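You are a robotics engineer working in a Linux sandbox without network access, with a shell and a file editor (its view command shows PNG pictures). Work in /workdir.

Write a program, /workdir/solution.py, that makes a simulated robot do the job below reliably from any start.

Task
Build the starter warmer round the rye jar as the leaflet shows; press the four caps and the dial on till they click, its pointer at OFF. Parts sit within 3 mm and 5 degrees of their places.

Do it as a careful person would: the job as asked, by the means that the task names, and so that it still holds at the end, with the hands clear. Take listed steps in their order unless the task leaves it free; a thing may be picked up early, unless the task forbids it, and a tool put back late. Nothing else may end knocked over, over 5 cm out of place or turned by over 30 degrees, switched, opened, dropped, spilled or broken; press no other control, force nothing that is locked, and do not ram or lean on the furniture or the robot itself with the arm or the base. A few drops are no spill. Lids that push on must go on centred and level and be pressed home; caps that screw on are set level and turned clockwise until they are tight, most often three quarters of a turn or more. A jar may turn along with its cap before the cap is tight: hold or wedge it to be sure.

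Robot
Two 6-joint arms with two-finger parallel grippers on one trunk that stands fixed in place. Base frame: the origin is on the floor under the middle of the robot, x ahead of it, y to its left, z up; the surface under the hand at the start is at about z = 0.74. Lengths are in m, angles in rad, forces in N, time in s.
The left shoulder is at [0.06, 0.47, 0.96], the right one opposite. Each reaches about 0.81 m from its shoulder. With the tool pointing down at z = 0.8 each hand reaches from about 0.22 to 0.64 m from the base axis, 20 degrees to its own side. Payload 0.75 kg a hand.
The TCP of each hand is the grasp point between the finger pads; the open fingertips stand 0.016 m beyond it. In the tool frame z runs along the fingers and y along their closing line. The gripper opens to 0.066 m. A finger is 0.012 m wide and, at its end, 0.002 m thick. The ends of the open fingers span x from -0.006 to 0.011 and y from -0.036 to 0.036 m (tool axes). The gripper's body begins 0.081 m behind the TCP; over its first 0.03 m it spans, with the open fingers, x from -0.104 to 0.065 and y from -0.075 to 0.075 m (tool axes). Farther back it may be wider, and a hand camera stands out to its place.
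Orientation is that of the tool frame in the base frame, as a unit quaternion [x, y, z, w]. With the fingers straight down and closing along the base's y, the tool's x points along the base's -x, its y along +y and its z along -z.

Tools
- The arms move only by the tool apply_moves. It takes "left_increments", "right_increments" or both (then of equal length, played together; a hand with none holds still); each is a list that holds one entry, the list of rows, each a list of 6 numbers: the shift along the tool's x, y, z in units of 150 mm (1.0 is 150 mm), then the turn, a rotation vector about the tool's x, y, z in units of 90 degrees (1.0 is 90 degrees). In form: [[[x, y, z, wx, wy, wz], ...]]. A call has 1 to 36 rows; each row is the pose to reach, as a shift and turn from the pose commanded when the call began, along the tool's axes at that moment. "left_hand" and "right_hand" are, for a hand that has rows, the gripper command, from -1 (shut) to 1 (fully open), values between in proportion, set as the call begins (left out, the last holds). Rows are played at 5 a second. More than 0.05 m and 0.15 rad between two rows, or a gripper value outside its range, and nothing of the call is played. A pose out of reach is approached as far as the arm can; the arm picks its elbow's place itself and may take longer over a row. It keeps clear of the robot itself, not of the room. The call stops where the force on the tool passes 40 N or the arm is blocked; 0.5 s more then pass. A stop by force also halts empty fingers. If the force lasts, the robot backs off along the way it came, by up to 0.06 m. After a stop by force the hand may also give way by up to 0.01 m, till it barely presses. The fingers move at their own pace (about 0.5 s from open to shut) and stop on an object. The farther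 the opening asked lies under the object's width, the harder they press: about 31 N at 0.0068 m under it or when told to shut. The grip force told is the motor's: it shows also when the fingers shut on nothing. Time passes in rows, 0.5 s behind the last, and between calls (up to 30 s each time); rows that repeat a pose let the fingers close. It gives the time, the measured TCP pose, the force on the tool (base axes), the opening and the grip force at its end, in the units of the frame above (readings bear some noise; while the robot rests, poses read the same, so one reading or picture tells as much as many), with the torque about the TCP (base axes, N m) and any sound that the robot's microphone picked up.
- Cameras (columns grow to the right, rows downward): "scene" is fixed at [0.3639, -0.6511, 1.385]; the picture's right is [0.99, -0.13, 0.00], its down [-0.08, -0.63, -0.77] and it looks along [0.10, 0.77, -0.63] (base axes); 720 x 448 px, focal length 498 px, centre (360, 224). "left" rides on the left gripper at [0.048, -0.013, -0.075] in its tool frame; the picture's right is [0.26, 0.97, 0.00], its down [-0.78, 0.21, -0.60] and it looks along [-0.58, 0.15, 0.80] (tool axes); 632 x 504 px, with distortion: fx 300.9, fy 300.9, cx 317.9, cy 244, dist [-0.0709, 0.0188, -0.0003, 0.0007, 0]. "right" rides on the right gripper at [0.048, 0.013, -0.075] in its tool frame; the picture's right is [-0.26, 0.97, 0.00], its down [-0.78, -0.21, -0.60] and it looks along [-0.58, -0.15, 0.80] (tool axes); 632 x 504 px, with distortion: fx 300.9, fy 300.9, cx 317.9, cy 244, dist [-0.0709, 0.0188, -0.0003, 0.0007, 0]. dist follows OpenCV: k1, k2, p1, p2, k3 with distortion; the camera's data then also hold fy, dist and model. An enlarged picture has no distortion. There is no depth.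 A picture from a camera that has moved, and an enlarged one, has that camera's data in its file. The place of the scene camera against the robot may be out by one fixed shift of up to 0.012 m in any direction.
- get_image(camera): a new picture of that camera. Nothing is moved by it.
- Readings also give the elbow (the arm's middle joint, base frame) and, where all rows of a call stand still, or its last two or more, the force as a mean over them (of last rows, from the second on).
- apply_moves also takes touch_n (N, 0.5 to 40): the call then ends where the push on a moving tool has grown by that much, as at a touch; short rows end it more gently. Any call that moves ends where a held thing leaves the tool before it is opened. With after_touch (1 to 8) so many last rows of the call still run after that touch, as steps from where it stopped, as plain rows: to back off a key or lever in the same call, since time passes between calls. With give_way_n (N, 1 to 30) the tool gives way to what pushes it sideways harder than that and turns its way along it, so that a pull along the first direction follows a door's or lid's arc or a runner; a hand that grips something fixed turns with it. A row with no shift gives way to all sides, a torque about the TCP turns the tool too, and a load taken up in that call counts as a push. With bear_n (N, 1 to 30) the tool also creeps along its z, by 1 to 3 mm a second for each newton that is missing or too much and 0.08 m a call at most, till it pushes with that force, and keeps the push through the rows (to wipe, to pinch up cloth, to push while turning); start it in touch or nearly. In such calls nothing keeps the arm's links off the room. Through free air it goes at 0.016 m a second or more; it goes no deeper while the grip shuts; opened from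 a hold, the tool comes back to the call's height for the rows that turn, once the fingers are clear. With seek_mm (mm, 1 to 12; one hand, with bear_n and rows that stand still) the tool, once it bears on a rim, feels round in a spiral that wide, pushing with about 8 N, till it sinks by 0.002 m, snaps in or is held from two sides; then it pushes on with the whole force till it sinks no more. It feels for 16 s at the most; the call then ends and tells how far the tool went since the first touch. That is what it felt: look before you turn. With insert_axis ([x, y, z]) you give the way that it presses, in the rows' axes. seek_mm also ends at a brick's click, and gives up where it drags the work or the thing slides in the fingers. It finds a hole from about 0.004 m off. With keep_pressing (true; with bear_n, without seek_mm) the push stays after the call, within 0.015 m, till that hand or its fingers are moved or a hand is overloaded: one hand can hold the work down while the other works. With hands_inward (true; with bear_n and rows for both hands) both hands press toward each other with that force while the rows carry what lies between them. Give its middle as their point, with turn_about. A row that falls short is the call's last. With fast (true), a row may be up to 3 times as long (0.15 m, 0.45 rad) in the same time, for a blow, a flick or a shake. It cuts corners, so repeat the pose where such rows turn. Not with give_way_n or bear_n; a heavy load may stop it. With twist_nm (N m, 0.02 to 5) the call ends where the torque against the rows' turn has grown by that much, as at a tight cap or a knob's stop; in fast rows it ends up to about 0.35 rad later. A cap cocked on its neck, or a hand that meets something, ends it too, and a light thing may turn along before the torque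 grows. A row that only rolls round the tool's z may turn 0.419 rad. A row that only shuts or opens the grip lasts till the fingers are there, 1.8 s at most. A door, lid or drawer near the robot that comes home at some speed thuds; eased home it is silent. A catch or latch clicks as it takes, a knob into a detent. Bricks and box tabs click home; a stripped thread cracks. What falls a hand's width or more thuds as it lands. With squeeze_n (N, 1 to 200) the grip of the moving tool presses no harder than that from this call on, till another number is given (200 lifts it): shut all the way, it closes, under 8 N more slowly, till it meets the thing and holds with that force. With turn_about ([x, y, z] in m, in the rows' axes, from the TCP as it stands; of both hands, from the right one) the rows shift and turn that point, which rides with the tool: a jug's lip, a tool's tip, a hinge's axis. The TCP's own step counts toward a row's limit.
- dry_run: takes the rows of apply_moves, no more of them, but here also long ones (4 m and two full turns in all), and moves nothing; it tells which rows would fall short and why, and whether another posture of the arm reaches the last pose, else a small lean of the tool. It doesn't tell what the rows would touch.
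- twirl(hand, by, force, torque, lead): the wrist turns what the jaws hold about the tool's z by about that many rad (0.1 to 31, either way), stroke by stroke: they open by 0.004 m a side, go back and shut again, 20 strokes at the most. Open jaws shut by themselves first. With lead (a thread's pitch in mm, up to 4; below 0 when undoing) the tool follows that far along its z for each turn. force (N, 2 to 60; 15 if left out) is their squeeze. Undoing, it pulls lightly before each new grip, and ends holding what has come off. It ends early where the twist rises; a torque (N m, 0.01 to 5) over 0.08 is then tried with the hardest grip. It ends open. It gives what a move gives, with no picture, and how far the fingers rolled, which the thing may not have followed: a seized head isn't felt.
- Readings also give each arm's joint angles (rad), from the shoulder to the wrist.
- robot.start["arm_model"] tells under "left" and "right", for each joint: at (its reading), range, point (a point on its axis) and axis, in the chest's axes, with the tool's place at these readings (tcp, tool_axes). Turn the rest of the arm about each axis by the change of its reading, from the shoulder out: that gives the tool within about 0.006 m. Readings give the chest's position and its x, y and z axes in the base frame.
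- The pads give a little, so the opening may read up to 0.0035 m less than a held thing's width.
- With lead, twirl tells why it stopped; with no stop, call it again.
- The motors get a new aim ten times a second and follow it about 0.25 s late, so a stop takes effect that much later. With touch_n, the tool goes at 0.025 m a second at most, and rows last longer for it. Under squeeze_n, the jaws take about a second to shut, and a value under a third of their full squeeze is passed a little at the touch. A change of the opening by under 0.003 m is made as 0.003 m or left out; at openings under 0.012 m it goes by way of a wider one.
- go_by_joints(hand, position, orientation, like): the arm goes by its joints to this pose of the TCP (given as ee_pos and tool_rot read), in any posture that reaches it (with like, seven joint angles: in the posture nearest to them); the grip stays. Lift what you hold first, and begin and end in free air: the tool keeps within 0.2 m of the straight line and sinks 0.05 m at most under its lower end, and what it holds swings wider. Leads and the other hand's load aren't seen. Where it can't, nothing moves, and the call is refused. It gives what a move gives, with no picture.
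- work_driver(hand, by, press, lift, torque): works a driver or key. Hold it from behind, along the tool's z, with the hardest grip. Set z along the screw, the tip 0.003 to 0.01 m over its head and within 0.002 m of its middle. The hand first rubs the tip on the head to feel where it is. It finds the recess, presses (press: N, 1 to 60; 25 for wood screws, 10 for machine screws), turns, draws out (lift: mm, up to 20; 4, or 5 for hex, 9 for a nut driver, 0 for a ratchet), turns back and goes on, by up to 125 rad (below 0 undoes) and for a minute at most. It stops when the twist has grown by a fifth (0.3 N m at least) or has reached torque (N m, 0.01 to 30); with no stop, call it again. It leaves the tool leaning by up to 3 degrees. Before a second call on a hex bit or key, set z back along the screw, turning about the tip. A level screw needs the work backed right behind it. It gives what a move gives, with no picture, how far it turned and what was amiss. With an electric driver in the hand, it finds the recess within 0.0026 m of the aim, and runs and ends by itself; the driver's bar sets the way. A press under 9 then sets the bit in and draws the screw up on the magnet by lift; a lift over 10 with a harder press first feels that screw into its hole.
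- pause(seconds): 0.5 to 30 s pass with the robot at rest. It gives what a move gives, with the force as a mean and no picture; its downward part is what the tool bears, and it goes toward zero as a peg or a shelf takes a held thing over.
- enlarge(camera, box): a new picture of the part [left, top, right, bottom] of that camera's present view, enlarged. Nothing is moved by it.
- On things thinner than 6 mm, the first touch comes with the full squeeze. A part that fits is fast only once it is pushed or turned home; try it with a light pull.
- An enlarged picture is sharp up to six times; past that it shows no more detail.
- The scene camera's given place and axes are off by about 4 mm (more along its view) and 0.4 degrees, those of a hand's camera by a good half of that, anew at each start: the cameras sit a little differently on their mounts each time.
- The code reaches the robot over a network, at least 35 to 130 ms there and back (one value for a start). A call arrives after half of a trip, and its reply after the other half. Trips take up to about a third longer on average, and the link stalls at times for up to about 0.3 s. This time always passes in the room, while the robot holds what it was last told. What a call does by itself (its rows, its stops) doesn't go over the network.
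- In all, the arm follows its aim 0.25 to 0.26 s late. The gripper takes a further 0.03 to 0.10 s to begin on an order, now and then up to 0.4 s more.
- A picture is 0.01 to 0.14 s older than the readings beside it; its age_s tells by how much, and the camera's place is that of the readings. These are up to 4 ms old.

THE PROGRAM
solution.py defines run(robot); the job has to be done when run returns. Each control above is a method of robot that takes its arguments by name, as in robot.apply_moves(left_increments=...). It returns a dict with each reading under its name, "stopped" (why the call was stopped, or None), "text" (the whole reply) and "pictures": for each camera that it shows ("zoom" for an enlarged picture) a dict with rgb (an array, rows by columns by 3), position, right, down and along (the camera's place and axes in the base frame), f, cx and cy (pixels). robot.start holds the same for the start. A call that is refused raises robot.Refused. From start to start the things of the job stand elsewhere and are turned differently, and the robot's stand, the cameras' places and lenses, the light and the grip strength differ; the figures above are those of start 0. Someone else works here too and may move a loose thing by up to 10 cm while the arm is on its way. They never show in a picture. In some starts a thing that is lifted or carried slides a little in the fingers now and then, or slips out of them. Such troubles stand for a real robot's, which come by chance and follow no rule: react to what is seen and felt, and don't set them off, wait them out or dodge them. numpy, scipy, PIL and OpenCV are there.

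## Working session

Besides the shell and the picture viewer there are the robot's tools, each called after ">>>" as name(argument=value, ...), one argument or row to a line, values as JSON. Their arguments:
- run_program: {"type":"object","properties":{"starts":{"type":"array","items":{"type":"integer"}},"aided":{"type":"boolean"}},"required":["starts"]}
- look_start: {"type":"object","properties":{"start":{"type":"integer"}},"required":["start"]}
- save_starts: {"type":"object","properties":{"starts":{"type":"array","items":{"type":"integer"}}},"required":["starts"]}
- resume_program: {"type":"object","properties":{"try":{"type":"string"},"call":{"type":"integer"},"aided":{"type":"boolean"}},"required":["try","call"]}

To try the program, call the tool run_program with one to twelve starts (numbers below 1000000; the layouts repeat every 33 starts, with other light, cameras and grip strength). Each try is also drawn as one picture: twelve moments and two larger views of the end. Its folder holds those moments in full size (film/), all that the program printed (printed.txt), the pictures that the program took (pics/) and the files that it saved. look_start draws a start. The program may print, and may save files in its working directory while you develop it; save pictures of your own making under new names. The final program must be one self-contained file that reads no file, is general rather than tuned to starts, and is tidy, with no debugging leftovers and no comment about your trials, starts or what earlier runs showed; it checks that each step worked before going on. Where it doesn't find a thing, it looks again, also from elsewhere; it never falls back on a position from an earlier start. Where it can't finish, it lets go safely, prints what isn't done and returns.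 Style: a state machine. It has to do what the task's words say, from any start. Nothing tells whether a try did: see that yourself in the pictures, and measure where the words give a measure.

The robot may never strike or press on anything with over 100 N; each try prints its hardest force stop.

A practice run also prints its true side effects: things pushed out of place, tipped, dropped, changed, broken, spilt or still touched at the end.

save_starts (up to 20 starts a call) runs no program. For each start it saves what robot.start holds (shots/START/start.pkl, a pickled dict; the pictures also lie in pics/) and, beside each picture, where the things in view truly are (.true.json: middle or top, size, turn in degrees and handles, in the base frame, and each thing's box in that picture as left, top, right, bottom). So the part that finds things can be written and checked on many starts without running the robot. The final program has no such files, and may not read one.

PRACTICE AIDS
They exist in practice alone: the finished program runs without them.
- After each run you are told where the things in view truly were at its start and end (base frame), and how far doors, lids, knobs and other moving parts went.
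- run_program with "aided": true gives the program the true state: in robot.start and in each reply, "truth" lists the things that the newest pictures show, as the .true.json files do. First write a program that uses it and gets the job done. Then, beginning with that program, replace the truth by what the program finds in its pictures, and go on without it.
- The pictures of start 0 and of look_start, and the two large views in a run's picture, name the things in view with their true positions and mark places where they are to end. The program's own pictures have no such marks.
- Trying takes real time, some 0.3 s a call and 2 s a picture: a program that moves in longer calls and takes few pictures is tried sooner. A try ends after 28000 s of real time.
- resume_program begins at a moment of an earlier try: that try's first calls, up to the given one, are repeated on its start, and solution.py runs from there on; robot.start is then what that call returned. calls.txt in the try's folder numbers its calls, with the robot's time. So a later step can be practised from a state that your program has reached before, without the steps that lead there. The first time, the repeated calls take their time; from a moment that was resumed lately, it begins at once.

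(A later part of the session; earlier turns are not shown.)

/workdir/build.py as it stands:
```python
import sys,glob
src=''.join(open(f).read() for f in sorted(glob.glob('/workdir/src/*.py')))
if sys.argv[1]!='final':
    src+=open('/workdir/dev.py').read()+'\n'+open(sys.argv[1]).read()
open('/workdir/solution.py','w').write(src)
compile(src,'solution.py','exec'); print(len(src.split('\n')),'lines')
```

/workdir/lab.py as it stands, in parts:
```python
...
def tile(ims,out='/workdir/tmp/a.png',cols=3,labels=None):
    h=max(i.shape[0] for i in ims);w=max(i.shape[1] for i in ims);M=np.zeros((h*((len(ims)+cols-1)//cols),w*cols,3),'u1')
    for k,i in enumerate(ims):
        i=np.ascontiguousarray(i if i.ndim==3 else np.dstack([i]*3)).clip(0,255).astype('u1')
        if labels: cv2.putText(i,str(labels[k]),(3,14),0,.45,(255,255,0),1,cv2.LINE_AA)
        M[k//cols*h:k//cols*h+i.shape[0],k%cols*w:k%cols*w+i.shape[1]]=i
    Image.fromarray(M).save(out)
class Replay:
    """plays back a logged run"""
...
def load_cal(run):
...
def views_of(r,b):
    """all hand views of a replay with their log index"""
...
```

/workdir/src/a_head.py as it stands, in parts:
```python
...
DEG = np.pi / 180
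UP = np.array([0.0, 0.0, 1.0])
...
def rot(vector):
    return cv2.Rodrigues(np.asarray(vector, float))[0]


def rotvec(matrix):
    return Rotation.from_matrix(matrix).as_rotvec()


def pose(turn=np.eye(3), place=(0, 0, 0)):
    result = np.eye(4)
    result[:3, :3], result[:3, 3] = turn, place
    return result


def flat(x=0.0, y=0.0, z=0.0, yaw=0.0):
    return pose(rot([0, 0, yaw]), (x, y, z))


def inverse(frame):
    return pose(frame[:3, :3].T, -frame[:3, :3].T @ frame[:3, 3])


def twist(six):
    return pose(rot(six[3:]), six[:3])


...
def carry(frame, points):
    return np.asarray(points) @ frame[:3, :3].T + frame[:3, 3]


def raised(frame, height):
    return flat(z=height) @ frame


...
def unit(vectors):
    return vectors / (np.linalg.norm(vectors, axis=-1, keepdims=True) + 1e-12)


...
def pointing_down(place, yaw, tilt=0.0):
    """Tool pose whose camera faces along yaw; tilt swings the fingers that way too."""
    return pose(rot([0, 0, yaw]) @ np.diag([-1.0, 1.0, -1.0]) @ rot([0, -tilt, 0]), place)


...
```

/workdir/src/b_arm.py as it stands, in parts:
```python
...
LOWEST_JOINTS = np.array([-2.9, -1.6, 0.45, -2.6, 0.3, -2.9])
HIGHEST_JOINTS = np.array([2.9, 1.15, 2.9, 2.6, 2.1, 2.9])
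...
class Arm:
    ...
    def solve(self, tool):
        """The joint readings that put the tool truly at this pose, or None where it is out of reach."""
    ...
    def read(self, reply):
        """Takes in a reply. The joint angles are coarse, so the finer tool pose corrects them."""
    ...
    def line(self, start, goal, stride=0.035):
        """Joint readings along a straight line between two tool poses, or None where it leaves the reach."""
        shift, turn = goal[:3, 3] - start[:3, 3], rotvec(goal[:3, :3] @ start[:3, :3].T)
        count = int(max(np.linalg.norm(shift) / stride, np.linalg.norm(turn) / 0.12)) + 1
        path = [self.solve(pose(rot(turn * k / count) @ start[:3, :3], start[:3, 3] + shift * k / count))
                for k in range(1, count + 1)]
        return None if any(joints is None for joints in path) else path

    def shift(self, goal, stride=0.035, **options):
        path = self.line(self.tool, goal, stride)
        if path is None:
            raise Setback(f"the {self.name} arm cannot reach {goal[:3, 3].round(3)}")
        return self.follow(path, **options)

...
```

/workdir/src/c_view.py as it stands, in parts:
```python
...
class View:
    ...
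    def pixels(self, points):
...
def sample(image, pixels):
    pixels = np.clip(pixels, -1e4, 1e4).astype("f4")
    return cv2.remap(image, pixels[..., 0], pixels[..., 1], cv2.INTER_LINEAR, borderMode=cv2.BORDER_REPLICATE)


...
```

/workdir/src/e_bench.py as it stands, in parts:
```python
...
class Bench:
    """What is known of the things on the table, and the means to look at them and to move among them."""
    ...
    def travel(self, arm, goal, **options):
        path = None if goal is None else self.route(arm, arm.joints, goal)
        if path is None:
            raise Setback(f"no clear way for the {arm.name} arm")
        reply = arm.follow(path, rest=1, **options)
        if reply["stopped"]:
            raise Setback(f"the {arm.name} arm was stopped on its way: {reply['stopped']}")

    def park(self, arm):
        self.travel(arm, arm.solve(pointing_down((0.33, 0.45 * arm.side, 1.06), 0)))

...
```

View /workdir/tmp/a.png

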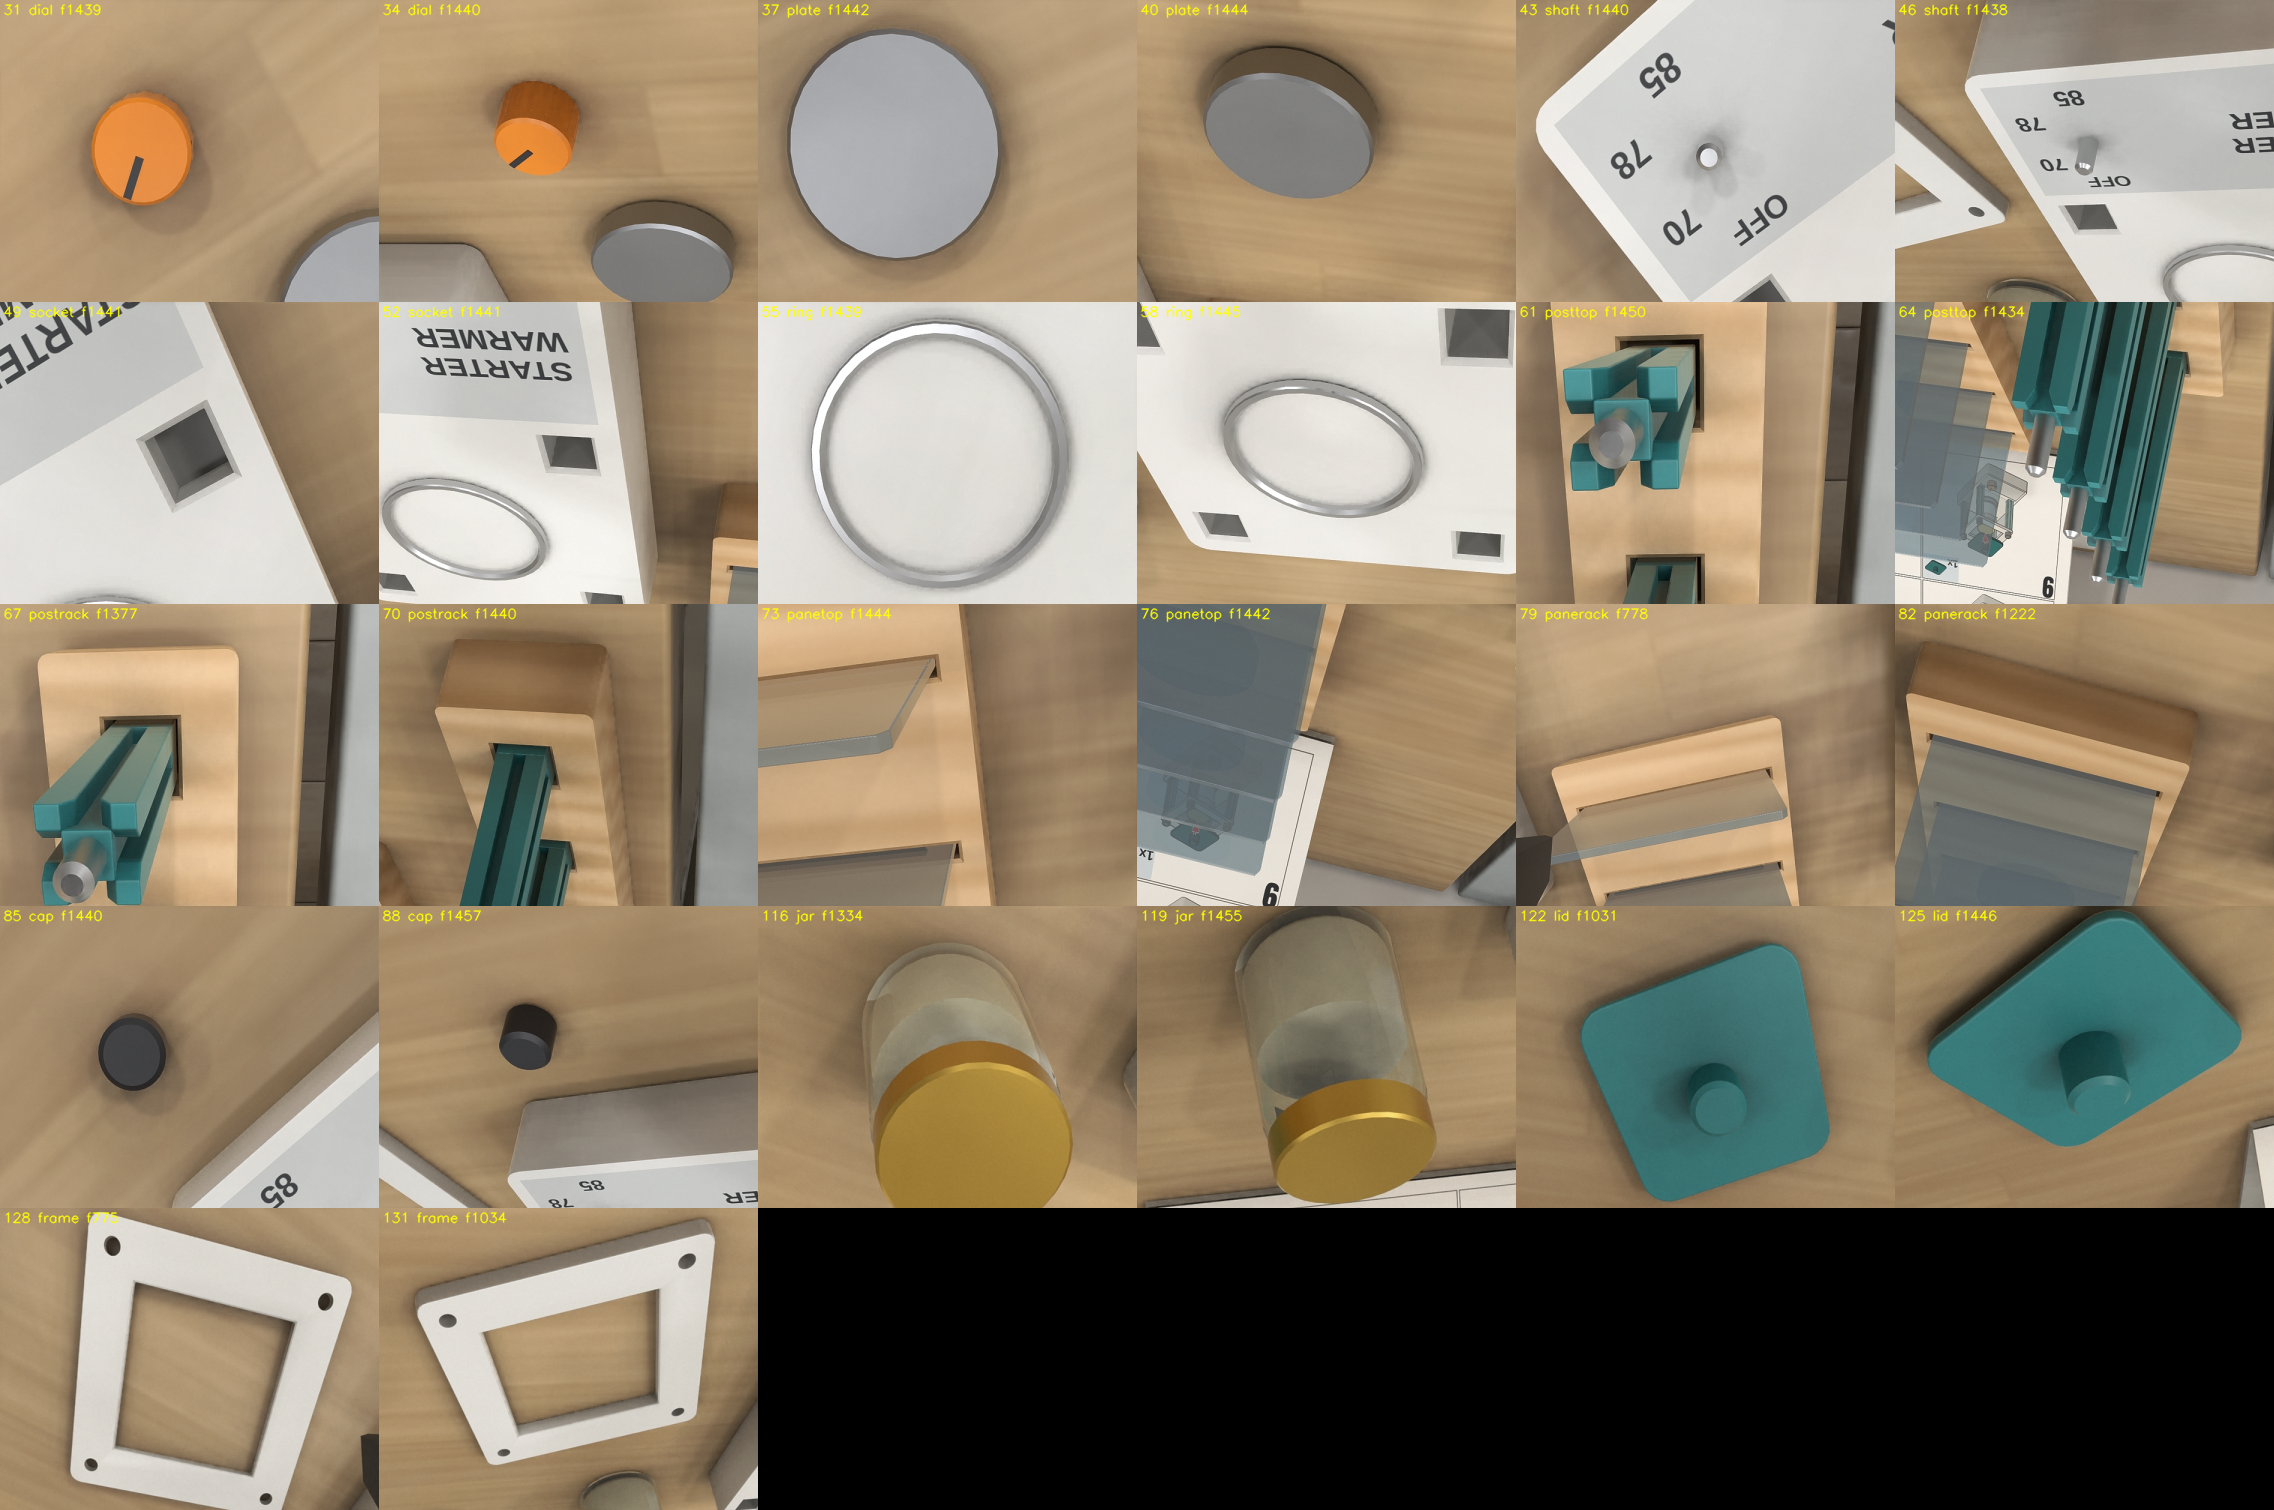

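```bash
cd /workdir && cat >> lab.py <<'EOF'
def rectify(v,F,half,size=440,step=5,gamma=1,label=''):
    res=2*half/size;s=(np.arange(size)-size/2+.5)*res;X,Y=np.meshgrid(s,-s)
    im=sample(v.rgb,v.pixels(carry(F,np.stack([X,Y,0*X],-1))));im=(255*(im/255)**gamma).astype('u1');o=im.copy()
    for m in range(-int(half*1e3/step)*step,int(half*1e3)+1,step):
        u=int(round(size/2+m*1e-3/res-.5));cv2.line(o,(u,0),(u,size),(255,0,0));cv2.line(o,(0,size-1-u),(size,size-1-u),(255,0,0))
        cv2.putText(im,str(m),(u-6,size-3),0,.35,(0,0,255));cv2.putText(im,str(m),(0,size-u+3),0,.35,(0,0,255))
    im=cv2.addWeighted(im,.7,o,.3,0);cv2.putText(im,label,(30,14),0,.45,(255,255,0),1,cv2.LINE_AA);return im
def upright(v,c):
    d=unit((np.array(c)-v.eye)*[1,1,0]);return pose(np.stack([np.cross(d,UP),UP,-d],1),c)
EOF
cat > exp/t_geo.py <<'EOF'
exec(open('/workdir/lab.py').read())
r,b,c=load_cal('010_start9');V={v.index:v for v in views_of(r,b)};B=b.base
def hit(v,px,z):
    d=v.frame[:3,:3]@np.r_[(np.array(px)/.6-v.centre)/v.focal,1];return v.eye+d*(z-v.eye[2])/d[2]
def tri(a,pa,bb,pb):
    zs=np.arange(.73,.9,.0001);e=[np.linalg.norm(hit(V[a],pa,z)-hit(V[bb],pb,z)) for z in zs];z=zs[np.argmin(e)];p=hit(V[a],pa,z);print(p.round(4),'miss %.1f'%(min(e)*1e3));return p
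dial=tri(31,(141.5,150),34,(533.5-379,146.5));plate=tri(37,(893-758,146),40,(1288-1137,134));shaft=tri(43,(1709-1516,157),46,(2084-1895,169))
print('shaft',carry(inverse(B),shaft)*1e3)
pin=tri(61,(1610-1516,445-302),64,(2036-1895,472-302));cap=tri(85,(132,1054-906),88,(526-379,1053-906));jar=tri(116,(973-758,1153-906),119,(1354-1137,1160-906));knob=tri(122,(1718-1516,1108-906),125,(2099-1895,1101-906))
print('post rack corner');tri(67,(181,715-604),70,(552-379,747-604));print('pane rack corner');tri(79,(1772-1516,768-604),82,(2162-1895,791-604))
I=[rectify(V[31],flat(*dial),.018,label='dial'),rectify(V[34],upright(V[34],dial),.028),rectify(V[43],B@flat(.036,-.0935,.012),.008,step=1,label='shaft'),rectify(V[49],B@flat(-.05,-.05,0),.022,step=2,label='socket'),
rectify(V[55],B@flat(.03,0,.002),.008,step=1,label='ring at 30'),rectify(V[58],upright(V[58],carry(B,[0,0,0]))@flat(.03),.012,step=2,label='ring side'),
rectify(V[61],flat(*pin[:2],.866),.012,step=2,label='post .866'),rectify(V[64],pose(rot([0,0,-89*DEG])@rot([np.pi/2,0,0]),pin),.025,step=2,label='post axis plane'),
rectify(V[125],upright(V[125],knob),.045,label='lid'),rectify(V[122],flat(*knob[:2],.752,-151*DEG),.05,label='lid .752'),rectify(V[119],upright(V[119],jar),.035,label='jar'),rectify(V[88],upright(V[88],cap),.018,step=2,gamma=.6,label='cap')]
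tile(I,cols=4)
EOF
python3 exp/t_geo.py
```

```text
[0.306 0.193 0.754] miss 0.1
[0.38  0.225 0.749] miss 0.5
[0.411 0.041 0.783] miss 0.7
shaft [ 34.545 -93.155  10.7  ]
[0.419 0.366 0.875] miss 0.5
[0.343 0.031 0.751] miss 0.1
[ 0.577 -0.057  0.815] miss 0.8
[ 0.645 -0.19   0.77 ] miss 0.2
post rack corner
[0.408 0.377 0.764] miss 0.5
pane rack corner
[0.53  0.274 0.762] miss 0.9
```

View /workdir/tmp/a.png

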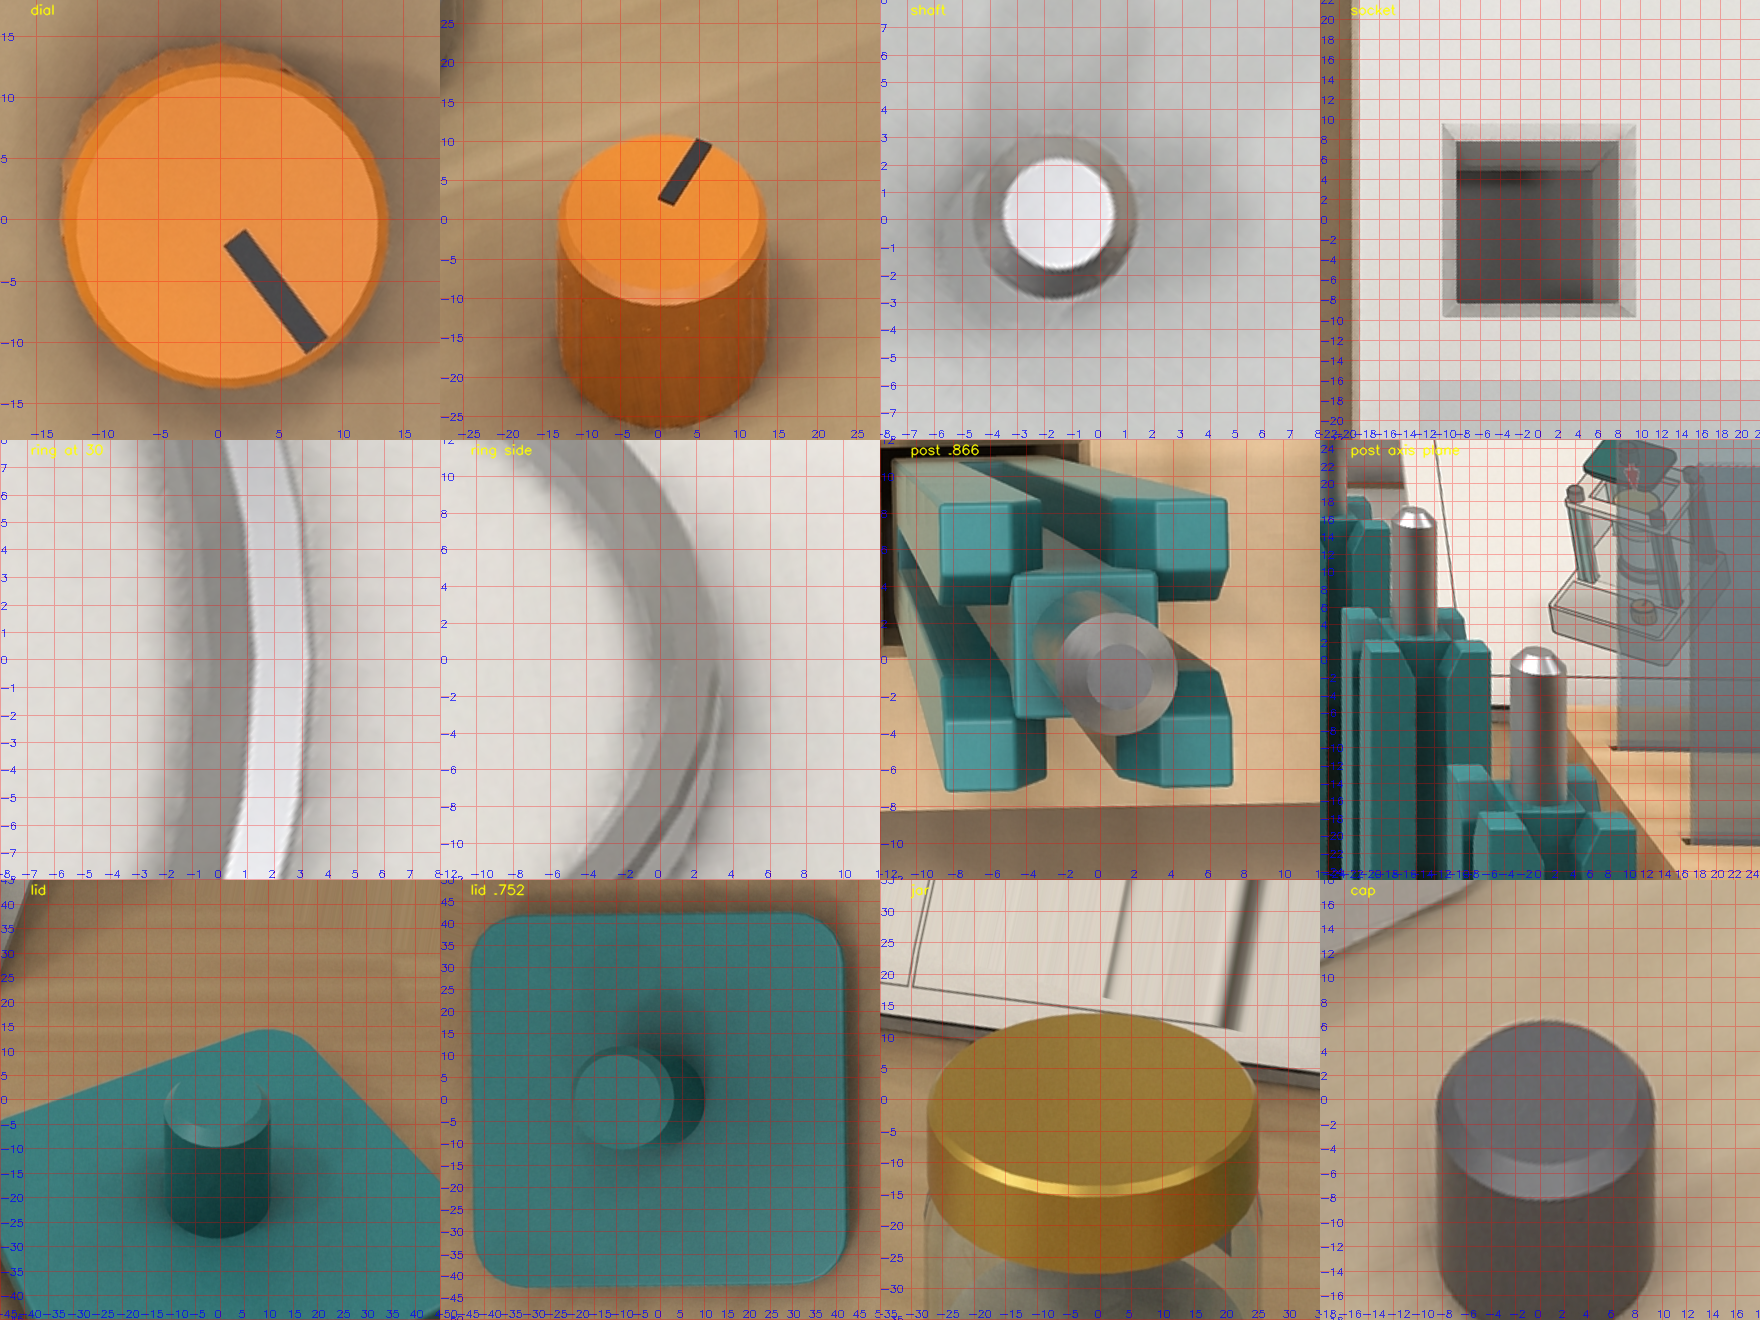

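```bash
cd /workdir
cat > exp/r_mot.py <<'EOF'
def dev_run(robot):
    b=Bench(robot);rng=np.random.default_rng(1);E=[]
    b.park(b.right)
    for a in b.arms:
        k=0
        while k<12:
            r=rng.uniform(.3,.62);be=rng.uniform(-1.1,-.1)*a.side;tilt=rng.choice([0,0,.26,.5,.7]);yaw=be+rng.uniform(-1.2,1.2)*(1 if tilt<.3 else .4)
            G=pointing_down(a.shoulder*[1,1,0]+[r*np.cos(be),r*np.sin(be),.925],yaw,tilt)
            if a.solve(raised(G,.045)) is None or a.solve(G) is None or G[0,3]>.6: continue
            try:b.travel(a,a.solve(raised(G,.045)))
            except Setback:continue
            k+=1;row=[]
            def err(T):
                t=a.tool;d=rot([0,0,-be])@(t[:3,3]-T[:3,3]);return np.r_[d*1e3,rot([0,0,-be])@rotvec(t[:3,:3]@T[:3,:3].T)/DEG]
            row.append(err(raised(G,.045)))
            G=flat(*rng.normal(size=2)*.002)@G
            for h in(.012,.008,.004,0,-.004):
                if h==.004:G=flat(*rng.normal(size=2)*.001)@G
                a.shift(raised(G,h),stride=.01,rest=1);row.append(err(raised(G,h)))
            G=flat(*rng.normal(size=2)*.002)@raised(G,-.004)
            for i in range(3):
                a.shift(G,rest=2);row.append(err(G))
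            a.shift(raised(G,.02),rest=1);row.append(err(raised(G,.02)))
            E.append(row)
        b.park(a)
    E=np.array(E);_pk.dump(E,open('E.pkl','wb'))
    for i,n in enumerate('hover 12 8 4* 0 -4 lat lat2 lat3 up'.split()):print(n,'mean',E[:,i].mean(0).round(2),'sd',E[:,i].std(0).round(2))
EOF
python3 build.py exp/r_mot.py
```

```text
794 lines
```

>>> run_program(
  starts=[0,5],
)

```text
start 0: the program ran to its end; ended at 319 s after 243 calls; force stops 0; side effects: none; picture: runs/011_start0/film.png
truly, at the start (base frame, m): warmer base middle [0.378, 0.064, 0.762], turned 93.0 degrees; heat plate middle [0.338, 0.223, 0.746], turned -98.0 degrees; rye starter jar middle [0.548, -0.014, 0.778], turned 30.0 degrees; corner post middle [0.446, 0.35, 0.813], turned -90.0 degrees; warmer pane middle [0.432, 0.239, 0.794], turned -94.0 degrees; corner post middle [0.496, 0.35, 0.813], turned -90.0 degrees; warmer pane middle [0.477, 0.236, 0.794], turned -94.0 degrees; corner post middle [0.546, 0.35, 0.813], turned -90.0 degrees; warmer pane middle [0.522, 0.233, 0.794], turned -94.0 degrees; corner post middle [0.596, 0.35, 0.813], turned -90.0 degrees; warmer pane middle [0.567, 0.23, 0.794], turned -94.0 degrees; top frame middle [0.449, -0.206, 0.744], turned 148.0 degrees; warmer lid middle [0.606, -0.122, 0.755], turned 71.0 degrees; post cap middle [0.293, -0.072, 0.746], turned -91.0 degrees; post cap middle [0.334, -0.049, 0.746], turned -169.0 degrees; post cap middle [0.333, -0.093, 0.746], turned -34.0 degrees
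truly, at the end (base frame, m): warmer base middle [0.378, 0.064, 0.762], turned 93.0 degrees; heat plate middle [0.338, 0.223, 0.746], turned -98.0 degrees; rye starter jar middle [0.548, -0.014, 0.778], turned 30.0 degrees; corner post middle [0.446, 0.35, 0.813], turned -90.0 degrees; warmer pane middle [0.432, 0.239, 0.794], turned -94.0 degrees; corner post middle [0.496, 0.35, 0.813], turned -90.0 degrees; warmer pane middle [0.477, 0.236, 0.794], turned -94.0 degrees; corner post middle [0.546, 0.35, 0.813], turned -90.0 degrees; warmer pane middle [0.522, 0.233, 0.794], turned -94.0 degrees; corner post middle [0.596, 0.35, 0.813], turned -90.0 degrees; warmer pane middle [0.567, 0.23, 0.794], turned -94.0 degrees; top frame middle [0.449, -0.206, 0.744], turned 148.0 degrees; warmer lid middle [0.606, -0.122, 0.755], turned 71.0 degrees; post cap middle [0.334, -0.049, 0.746], turned -169.0 degrees; post cap middle [0.333, -0.093, 0.746], turned -34.0 degrees; post cap middle [0.334, -0.247, 0.746], turned 43.0 degrees
hover mean [ 0.    0.21  0.41 -0.09 -0.19 -0.09] sd [1.48 1.5  4.45 0.41 0.61 0.19]
12 mean [-0.09  0.09 -0.08  0.01  0.1   0.02] sd [1.28 1.1  2.78 0.16 0.37 0.14]
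8 mean [ 0.18  0.07 -0.44  0.03 -0.06  0.04] sd [0.58 0.82 1.36 0.12 0.29 0.16]
4* mean [ 0.01  0.25 -0.65  0.03  0.1   0.03] sd [0.58 0.73 1.8  0.15 0.26 0.17]
0 mean [ 0.11  0.    0.2  -0.07 -0.04 -0.05] sd [0.63 0.8  1.52 0.13 0.28 0.22]
-4 mean [-0.    0.16 -0.56 -0.04  0.11  0.02] sd [0.83 0.72 1.81 0.14 0.26 0.17]
lat mean [-0.51 -0.27 -1.27  0.03  0.13  0.01] sd [1.09 0.85 2.75 0.13 0.27 0.17]
lat2 mean [-0.39 -0.35 -0.22  0.02  0.11 -0.03] sd [0.93 0.78 2.05 0.14 0.26 0.16]
lat3 mean [ 0.24  0.12  0.43  0.02 -0.08  0.04] sd [0.99 0.77 1.55 0.08 0.26 0.13]
up mean [-0.34 -0.17 -0.71 -0.01  0.15  0.02] sd [1.43 0.9  1.76 0.11 0.31 0.18]

start 5: the program ran to its end; ended at 306 s after 243 calls; force stops 0; side effects: none; picture: runs/011_start5/film.png
truly, at the start (base frame, m): warmer base middle [0.553, 0.032, 0.762], turned -95.0 degrees; heat plate middle [0.355, 0.027, 0.746], turned -158.0 degrees; rye starter jar middle [0.668, -0.113, 0.778], turned 150.0 degrees; corner post middle [0.507, 0.306, 0.813], turned -87.0 degrees; warmer pane middle [0.501, 0.189, 0.794], turned -88.0 degrees; corner post middle [0.557, 0.309, 0.813], turned -87.0 degrees; warmer pane middle [0.546, 0.191, 0.794], turned -88.0 degrees; corner post middle [0.607, 0.312, 0.813], turned -87.0 degrees; warmer pane middle [0.591, 0.193, 0.794], turned -88.0 degrees; corner post middle [0.656, 0.314, 0.813], turned -87.0 degrees; warmer pane middle [0.636, 0.195, 0.794], turned -88.0 degrees; top frame middle [0.537, -0.196, 0.744], turned -111.0 degrees; warmer lid middle [0.679, -0.217, 0.755], turned 7.0 degrees; post cap middle [0.416, -0.051, 0.746], turned -162.0 degrees; post cap middle [0.34, -0.096, 0.746], turned -99.0 degrees; post cap middle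 [0.352, -0.164, 0.746], turned -148.0 degrees
truly, at the end (base frame, m): warmer base middle [0.553, 0.032, 0.762], turned -95.0 degrees; heat plate middle [0.355, 0.027, 0.746], turned -158.0 degrees; rye starter jar middle [0.668, -0.113, 0.778], turned 150.0 degrees; corner post middle [0.507, 0.306, 0.813], turned -87.0 degrees; warmer pane middle [0.501, 0.189, 0.794], turned -88.0 degrees; corner post middle [0.557, 0.309, 0.813], turned -87.0 degrees; warmer pane middle [0.546, 0.191, 0.794], turned -88.0 degrees; corner post middle [0.607, 0.312, 0.813], turned -87.0 degrees; warmer pane middle [0.591, 0.193, 0.794], turned -88.0 degrees; corner post middle [0.656, 0.314, 0.813], turned -87.0 degrees; warmer pane middle [0.636, 0.195, 0.794], turned -88.0 degrees; top frame middle [0.537, -0.196, 0.744], turned -111.0 degrees; warmer lid middle [0.679, -0.217, 0.755], turned 7.0 degrees; post cap middle [0.416, -0.051, 0.746], turned -162.0 degrees; post cap middle [0.34, -0.096, 0.746], turned -99.0 degrees; post cap middle [0.352, -0.164, 0.746], turned -148.0 degrees
hover mean [ 0.46 -0.03  0.03 -0.02 -0.15 -0.06] sd [1.27 1.6  3.28 0.43 0.53 0.25]
12 mean [-0.4  -0.26  0.01  0.05  0.06  0.02] sd [0.7  0.67 3.   0.15 0.33 0.18]
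8 mean [-0.27 -0.22 -0.41 -0.01  0.04  0.02] sd [0.5  0.82 1.21 0.14 0.19 0.2 ]
4* mean [ 0.16  0.1   0.16 -0.    0.02 -0.02] sd [0.68 0.72 1.43 0.12 0.21 0.19]
0 mean [-0.24  0.16 -0.68 -0.02 -0.    0.04] sd [0.58 0.75 1.26 0.16 0.18 0.2 ]
-4 mean [-0.14  0.3   0.33  0.06  0.03  0.01] sd [0.79 0.46 1.89 0.12 0.25 0.13]
lat mean [-0.36  0.12 -1.45 -0.02  0.18  0.01] sd [0.87 0.74 2.22 0.11 0.31 0.11]
lat2 mean [ 0.14  0.05 -0.25 -0.02  0.06 -0.02] sd [1.16 0.63 1.7  0.13 0.28 0.13]
lat3 mean [ 0.15 -0.08 -0.22  0.   -0.02 -0.02] sd [0.98 0.87 1.89 0.16 0.19 0.21]
up mean [-0.33 -0.12 -0.41 -0.06  0.08  0.  ] sd [1.09 0.73 2.79 0.14 0.39 0.23]
```

```bash
cd /workdir && cat > exp/t_mot.py <<'EOF'
exec(open('/workdir/lab.py').read())
r=Replay(sys.argv[1]);b=Bench(r);h=sys.argv[2];a=b.left if h=='left' else b.right
LOWEST_JOINTS-=1;HIGHEST_JOINTS+=1
C=a.tool;q=a.joints;n=0
for name,k,rep,_ in r.log[1:]:
    if h+'_increments' in k:
        row=np.array(k[h+'_increments'][0][-1])*([.15]*3+[np.pi/2]*3);C0=a.solve(C);C=C@twist(row);a.read(rep);aim=a.solve(C);n+=1
        if int(sys.argv[3])<n<=int(sys.argv[4]):print('%2d'%len(k[h+'_increments'][0]),'daim',' '.join('%6.1f'%x for x in (aim-C0)*1e3),'| dq',' '.join('%6.1f'%x for x in (a.joints-q)*1e3),'| lead',' '.join('%6.1f'%x for x in (aim-a.joints)*1e3))
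        q=a.joints
EOF
python3 exp/t_mot.py 011_start5 left 0 52
```

```text
 8 daim -568.0  229.9 -106.3    4.0 -140.7  364.5 | dq -568.4  223.9 -102.3   14.3 -136.8  358.8 | lead    0.4    6.1   -4.0  -10.3   -3.9    5.7
 5 daim   -1.4   28.7   80.9  -16.8  -91.5    1.2 | dq   -1.0   26.3   69.5  -14.3  -89.4   -1.2 | lead    0.0    8.5    7.4  -12.8   -6.0    8.0
 2 daim    2.8    6.5    4.8    2.8  -13.5    1.9 | dq    0.1    8.2    3.2   -0.1  -12.1    0.6 | lead    2.7    6.8    8.9   -9.9   -7.4    9.4
 2 daim   -1.8   -0.1   12.8    0.8  -14.3    0.3 | dq   -0.5   -0.7   12.7    0.7  -13.6    4.3 | lead    1.4    7.4    8.9   -9.8   -8.1    5.4
 2 daim   -0.1    5.5    7.7    0.1  -12.1   -4.9 | dq    0.2    2.5   12.2   -0.4  -16.2    0.1 | lead    1.1   10.5    4.4   -9.3   -4.0    0.3
 2 daim   -0.2    5.9    3.0    0.5   -7.5   -4.2 | dq   -0.1    3.2    7.1    0.1  -12.4   -5.2 | lead    0.9   13.1    0.4   -8.9    0.9    1.3
 3 daim   -3.6    4.9  -17.6    0.4   14.3   -1.1 | dq   -1.0    6.8   -5.5    0.7   12.2   -1.3 | lead   -1.6   11.3  -11.7   -9.2    3.0    1.5
 3 daim   -0.0  -33.9   -1.9   -0.2  -14.1    3.7 | dq   -4.7   -0.4   -2.1    2.7   -8.8   -2.0 | lead    3.1  -22.3  -11.5  -12.1   -2.3    7.2
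 3 daim    4.2   -1.6    0.2   -2.9    8.0    2.7 | dq    1.7   -0.3   -0.8   -3.0    0.9    3.4 | lead    5.6  -23.6  -10.4  -12.0    4.8    6.6
 2 daim    3.1  -19.4  -40.0    0.3   60.0   -3.6 | dq    1.9  -17.6  -35.0    0.1   62.0    1.4 | lead    6.9  -25.4  -15.5  -11.9    2.8    1.6
15 daim  417.2  345.1 -627.0   -1.1  313.8 -1487.1 | dq  420.6  314.1 -642.9  -10.2  318.3 -1480.2 | lead    3.5    5.6    0.5   -2.7   -1.8   -5.3
 5 daim   -0.9  -44.2  144.7   13.3 -125.8   -0.1 | dq    1.1   -3.9  129.4   13.7 -119.1   -4.0 | lead    1.5  -34.7   15.8   -3.2   -8.6   -1.4
 2 daim   -3.6   -5.8   13.8   -6.5  -11.8    5.0 | dq    0.0   -4.6   22.8   -6.5  -15.8    3.2 | lead   -2.1  -35.9    6.8   -3.2   -4.6    0.4
 2 daim   -2.6   36.1  -15.6    3.0   -6.6   -0.2 | dq   -4.6    0.3   -4.5    3.0   -5.1    0.4 | lead   -0.1   -0.1   -4.3   -3.3   -6.1   -0.2
 2 daim    3.5    3.1   25.2   -0.2  -13.9   -3.1 | dq    0.2   -0.8   11.3   -1.9  -15.7   -2.4 | lead    3.2    3.7    9.6   -1.5   -4.3   -0.9
 2 daim    1.9    5.3   13.2    1.8  -10.4    3.3 | dq    1.2    3.9    5.1   -0.0   -0.2    1.7 | lead    3.9    5.1   17.7    0.3  -14.5    0.7
 3 daim    3.8    3.2    4.8    1.8   -8.7    3.1 | dq    1.5    0.5   10.2    3.8  -13.6    1.1 | lead    6.3    7.9   12.2   -1.6   -9.5    2.7
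 3 daim    2.4    2.6  -19.3   -3.0   12.9    2.0 | dq    1.9    9.6  -16.5    0.4   13.7    1.9 | lead    6.8    0.8    9.4   -5.0  -10.2    2.8
 3 daim    0.6  -34.0   25.1   -2.4  -16.6    0.2 | dq    4.8   -1.3   19.8   -5.5  -19.1    4.6 | lead    2.6  -31.9   14.7   -1.9   -7.8   -1.6
 2 daim   -4.0  -10.7  -80.4    3.2   81.1   -5.2 | dq   -0.0    1.0  -71.1    0.1   75.5   -0.1 | lead   -1.4  -43.6    5.5    1.1   -2.2   -6.7
 6 daim -224.0 -606.4  861.4    5.0 -258.9  366.6 | dq -231.5 -626.8  856.9   15.3 -254.9  342.6 | lead    6.1  -23.2   10.0   -9.2   -6.2   17.3
 6 daim   23.6   96.9   53.6  -15.0 -100.6   32.9 | dq   25.8   62.0   53.6  -14.1  -98.9   41.9 | lead    3.8   11.7    9.9  -10.1   -7.9    8.3
 2 daim   -7.4    5.6    7.2    4.7  -14.2  -13.5 | dq   -1.3    5.4   12.4   -0.1  -17.7   -0.5 | lead   -2.2   11.9    4.6   -5.4   -4.4   -4.7
 2 daim   -0.3    0.0    9.5    1.8  -11.0   -5.9 | dq    0.1    0.3    9.5    0.3  -10.7   -7.3 | lead   -2.7   11.6    4.6   -3.9   -4.7   -3.3
 2 daim   -0.4    5.1    7.3    1.5  -12.7    5.0 | dq   -3.1    3.3    8.1    4.9  -15.6   -4.4 | lead   -0.1   13.4    3.8   -7.3   -1.8    6.1
 2 daim    3.5    6.9    7.2   -3.3   -9.6    5.7 | dq    0.0    5.1    5.1   -0.1   -8.2    4.7 | lead    3.4   15.2    5.9  -10.5   -3.2    7.1
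 3 daim    2.7  -34.6    4.9   -3.2   -2.5    0.7 | dq    2.4   -0.0    4.9   -3.3   -3.2    3.9 | lead    3.8  -19.4    5.9  -10.3   -2.5    3.9
 3 daim    0.1   -1.0    0.1    0.2    5.5   -5.0 | dq    1.7   -0.7    1.7   -2.6   -0.3    0.3 | lead    2.1  -19.7    4.3   -7.5    3.4   -1.4
 3 daim   -3.5   -0.2  -14.1    2.9    2.4   -3.5 | dq    0.1   -0.9   -0.6    1.1    3.0   -3.5 | lead   -1.4  -19.0   -9.2   -5.7    2.8   -1.4
 2 daim   -1.2  -24.8  -38.5    1.9   62.4   -0.2 | dq   -0.1  -23.4  -35.5    0.1   60.6   -0.1 | lead   -2.5  -20.4  -12.2   -3.9    4.7   -1.5
 9 daim  -40.3  400.0 -664.9    1.9  294.6 1027.5 | dq  -42.3  370.9 -673.0    5.0  300.5 1016.0 | lead   -0.4    8.7   -4.1   -7.0   -1.2   10.0
 5 daim    5.1   14.9  101.2   -3.5 -112.4    9.3 | dq    0.5   12.7   92.3   -0.4 -107.2   11.0 | lead    4.2   10.9    4.9  -10.2   -6.4    8.3
 2 daim    1.7    4.6    4.3   -3.1   -9.0   -7.0 | dq    0.8    6.2    2.4   -0.5   -6.5    0.9 | lead    5.0    9.3    6.8  -12.8   -8.9    0.4
 2 daim    2.0  -37.3   21.4   -2.6  -18.6   -2.1 | dq   -0.0    0.2   21.4   -1.3  -22.9   -1.6 | lead    7.1  -28.2    6.8  -14.1   -4.6   -0.1
 2 daim    1.7   -2.0    8.2   -1.3   -7.0   -0.6 | dq    2.4   -0.7    3.4   -2.6   -3.9   -0.4 | lead    6.4  -29.5   11.6  -12.8   -7.7   -0.3
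 2 daim   -3.3   35.8   13.1    2.9  -14.5   -0.2 | dq   -0.0   -0.1   14.4   -0.3  -14.9   -3.4 | lead    3.1    6.3   10.3   -9.6   -7.2    2.9
 3 daim    7.2    5.7  -21.6    1.7   11.0    9.4 | dq    7.0    4.4   -4.8   -0.1    3.4    7.3 | lead    3.4    7.5   -6.5   -7.8    0.4    5.0
 3 daim   -3.6    1.2   -3.0    1.7   -0.3    0.3 | dq    0.1    1.6   -5.9    0.2    0.1    0.0 | lead   -0.3    7.1   -3.6   -6.3    0.1    5.3
 3 daim   -3.1  -15.3   14.0    1.5   -3.1    0.4 | dq   -0.1    0.0    0.3   -0.1    0.1    3.9 | lead   -3.3   -8.2   10.2   -4.7   -3.1    1.8
 2 daim   -2.5  -32.9  -55.2    1.7   61.4   -5.2 | dq   -5.9   -4.1  -41.5    3.1   59.6   -6.8 | lead    0.1  -37.0   -3.5   -6.2   -1.3    3.3
11 daim  593.2 -345.9  531.3 -280.5 -630.3 -450.9 | dq  587.8 -351.4  517.5 -289.2 -627.2 -439.2 | lead    5.5  -31.5   10.2    2.6   -4.4   -8.4
 5 daim    1.9   73.3   60.0  -10.4  -93.9   29.3 | dq    7.8   30.7   64.6  -23.3  -91.0   34.7 | lead   -0.5   11.1    5.7   15.4   -7.3  -13.8
 2 daim   -5.6   14.8    1.0   11.6  -13.9   -9.8 | dq   -3.3   13.8    6.0   19.2  -20.5  -14.3 | lead   -2.8   12.1    0.7    7.8   -0.8   -9.2
 2 daim   -1.8    7.9   -4.6  -18.3   -4.5   20.9 | dq   -2.9    9.2   -0.2   -6.5   -0.1    7.1 | lead   -1.7   10.7   -3.7   -3.9   -5.1    4.6
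 2 daim    3.5    5.8   15.4  -13.5  -15.7   14.9 | dq   -0.2    4.9    6.8  -15.5  -15.9   13.7 | lead    2.1   11.6    4.9   -1.9   -4.9    5.7
 2 daim    1.3    5.9    6.0   -2.9  -11.2    7.3 | dq    0.8    6.7    3.7   -5.4   -8.3   11.1 | lead    2.6   10.8    7.2    0.5   -7.9    1.9
 3 daim   -8.0  -36.0    4.5    5.9   -5.4  -15.3 | dq   -1.9    0.3    9.7   -1.9  -13.6   -4.8 | lead   -3.6  -25.4    2.0    8.3    0.4   -8.6
 3 daim   -2.6   -3.3  -14.2    7.0   16.4   -5.3 | dq   -2.0   -1.7   -1.4    2.1   11.9   -2.3 | lead   -4.3  -27.0  -10.7   13.3    4.8  -11.7
 3 daim   -0.7   -1.7   -3.8    5.4  -11.6   -3.4 | dq   -2.5   -0.5  -13.1   14.0    0.7  -11.9 | lead   -2.5  -28.2   -1.5    4.7   -7.4   -3.2
 2 daim    3.6  -29.7  -22.8   13.7   61.5  -20.1 | dq   -0.2  -34.4  -15.8   16.8   55.5  -19.8 | lead    1.4  -23.5   -8.5    1.5   -1.5   -3.5
12 daim  -72.0  397.8 -743.1  480.2  642.8 -1413.3 | dq  -66.5  366.6 -746.9  475.1  640.4 -1411.5 | lead   -4.1    7.7   -4.7    6.6    0.9   -5.3
 5 daim   -2.5   20.8   89.9    9.9  -99.8  -20.2 | dq   -1.8   22.5   70.4    6.9  -90.6  -15.5 | lead   -4.8    6.0   14.9    9.6   -8.4  -10.0
```

```bash
cd /workdir && cat > exp/r_ik.py <<'EOF'
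def dev_run(robot):
    b=Bench(robot);a=b.left;out={}
    b.park(b.right)
    def raw(rows):
        T=a.tool;R=T[:3,:3].T
        r=robot.apply_moves(left_increments=[[list(np.r_[R@np.array(x[:3])/.15,np.array(x[3:])/(np.pi/2)]) for x in rows]]);a.read(r)
        return np.r_[r['left_ee_pos'],rotvec(Rotation.from_quat(r['left_tool_rot']).as_matrix()@G[:3,:3].T),np.delete(r['left_joint angles'],2)]
    for pi,(x,y) in enumerate(((.38,.12),)):
      G=pointing_down((x,y,.98),-.8)
      for name,d,wig in(('z',[0,0,-.0003],0),('zw',[0,0,-.0003],.03),('t',[.00022,.0002,0],0),('tw',[.00022,.0002,0],.03),('z2',[0,0,-.002],0),('z2w',[0,0,-.002],.03)):
        b.travel(a,a.solve(G));d=np.array(d);u=unit(d)
        raw([np.r_[u*.005*k,0,0,0] for k in(1,2,3,4,4)]);L=[]
        for i in range(16):
            L.append(raw([np.r_[d,0,0,w] for w in((wig,-wig,0) if wig else (0,0,0))]))
        L=np.array(L);out[name]=L;D=np.diff(L,axis=0)
        print(name,'step mm',(D[:,:3]@u*1e3).round(1));print('    scatter',(np.array([np.std(c-np.polyval(np.polyfit(range(16),c,2),range(16))) for c in L.T])*1e3).round(2))
    _pk.dump(out,open('E.pkl','wb'))
EOF
python3 build.py exp/r_ik.py
```

```text
784 lines
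```

>>> run_program(
  starts=[0],
)

```text
start 0: the program ran to its end; ended at 139 s after 109 calls; force stops 0; side effects: none; picture: runs/012_start0/film.png
truly, at the start (base frame, m): warmer base middle [0.378, 0.064, 0.762], turned 93.0 degrees; heat plate middle [0.338, 0.223, 0.746], turned -98.0 degrees; rye starter jar middle [0.548, -0.014, 0.778], turned 30.0 degrees; corner post middle [0.446, 0.35, 0.813], turned -90.0 degrees; warmer pane middle [0.432, 0.239, 0.794], turned -94.0 degrees; corner post middle [0.496, 0.35, 0.813], turned -90.0 degrees; warmer pane middle [0.477, 0.236, 0.794], turned -94.0 degrees; corner post middle [0.546, 0.35, 0.813], turned -90.0 degrees; warmer pane middle [0.522, 0.233, 0.794], turned -94.0 degrees; corner post middle [0.596, 0.35, 0.813], turned -90.0 degrees; warmer pane middle [0.567, 0.23, 0.794], turned -94.0 degrees; top frame middle [0.449, -0.206, 0.744], turned 148.0 degrees; warmer lid middle [0.606, -0.122, 0.755], turned 71.0 degrees; post cap middle [0.293, -0.072, 0.746], turned -91.0 degrees; post cap middle [0.334, -0.049, 0.746], turned -169.0 degrees; post cap middle [0.333, -0.093, 0.746], turned -34.0 degrees
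truly, at the end (base frame, m): warmer base middle [0.378, 0.064, 0.762], turned 93.0 degrees; heat plate middle [0.338, 0.223, 0.746], turned -98.0 degrees; rye starter jar middle [0.548, -0.014, 0.778], turned 30.0 degrees; corner post middle [0.446, 0.35, 0.813], turned -90.0 degrees; warmer pane middle [0.432, 0.239, 0.794], turned -94.0 degrees; corner post middle [0.496, 0.35, 0.813], turned -90.0 degrees; warmer pane middle [0.477, 0.236, 0.794], turned -94.0 degrees; corner post middle [0.546, 0.35, 0.813], turned -90.0 degrees; warmer pane middle [0.522, 0.233, 0.794], turned -94.0 degrees; corner post middle [0.596, 0.35, 0.813], turned -90.0 degrees; warmer pane middle [0.567, 0.23, 0.794], turned -94.0 degrees; top frame middle [0.449, -0.206, 0.744], turned 148.0 degrees; warmer lid middle [0.606, -0.122, 0.755], turned 71.0 degrees; post cap middle [0.334, -0.049, 0.746], turned -169.0 degrees; post cap middle [0.333, -0.093, 0.746], turned -34.0 degrees; post cap middle [0.334, -0.247, 0.746], turned 43.0 degrees
z step mm [1.8 0.2 1.3 0.1 0.1 0.1 0.3 0.5 0.4 1.  0.3 0.1 0.3 0.2 0.2]
    scatter [0.15 0.22 0.39 1.42 1.13 0.42 0.53 0.98 0.95 0.2  1.34 0.  ]
zw step mm [ 1.3 -0.3 -0.4 -0.3 -0.2 -0.2  0.1  1.4 -0.1 -0.2  0.   0.   0.1 -0.1  0. ]
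    scatter [0.39 0.25 0.45 1.36 1.96 2.12 0.66 0.51 1.99 1.1  1.84 2.32]
t step mm [0.7 0.  0.3 0.  0.5 0.1 0.1 0.8 0.6 0.4 0.6 0.1 0.  0.1 0.7]
    scatter [0.2  0.2  0.1  0.56 0.74 0.35 0.76 0.49 0.47 0.41 0.21 0.68]
tw step mm [ 0.1  0.4  1.4 -0.1  0.6 -0.1 -0.2  0.4  0.4  0.1 -0.  -0.1  0.5  0.2  1. ]
    scatter [0.3  0.4  0.37 1.42 1.45 2.56 0.82 0.71 1.38 1.   1.64 2.56]
z2 step mm [ 2.7  0.5  2.1  1.2  2.  -0.1  1.   0.3  1.6  0.5  0.5  0.9  2.3  2.8  2.3]
    scatter [0.29 0.4  1.04 1.62 0.99 0.   0.49 0.24 3.53 0.   2.16 0.49]
z2w step mm [ 2.7  3.9 -0.1  1.3  1.5  3.1  2.2  1.9  1.5  2.1  1.4  3.2  1.8  1.1  1.9]
    scatter [0.42 0.36 0.69 2.64 1.78 2.02 0.   1.62 3.09 0.37 3.   2.04]
```

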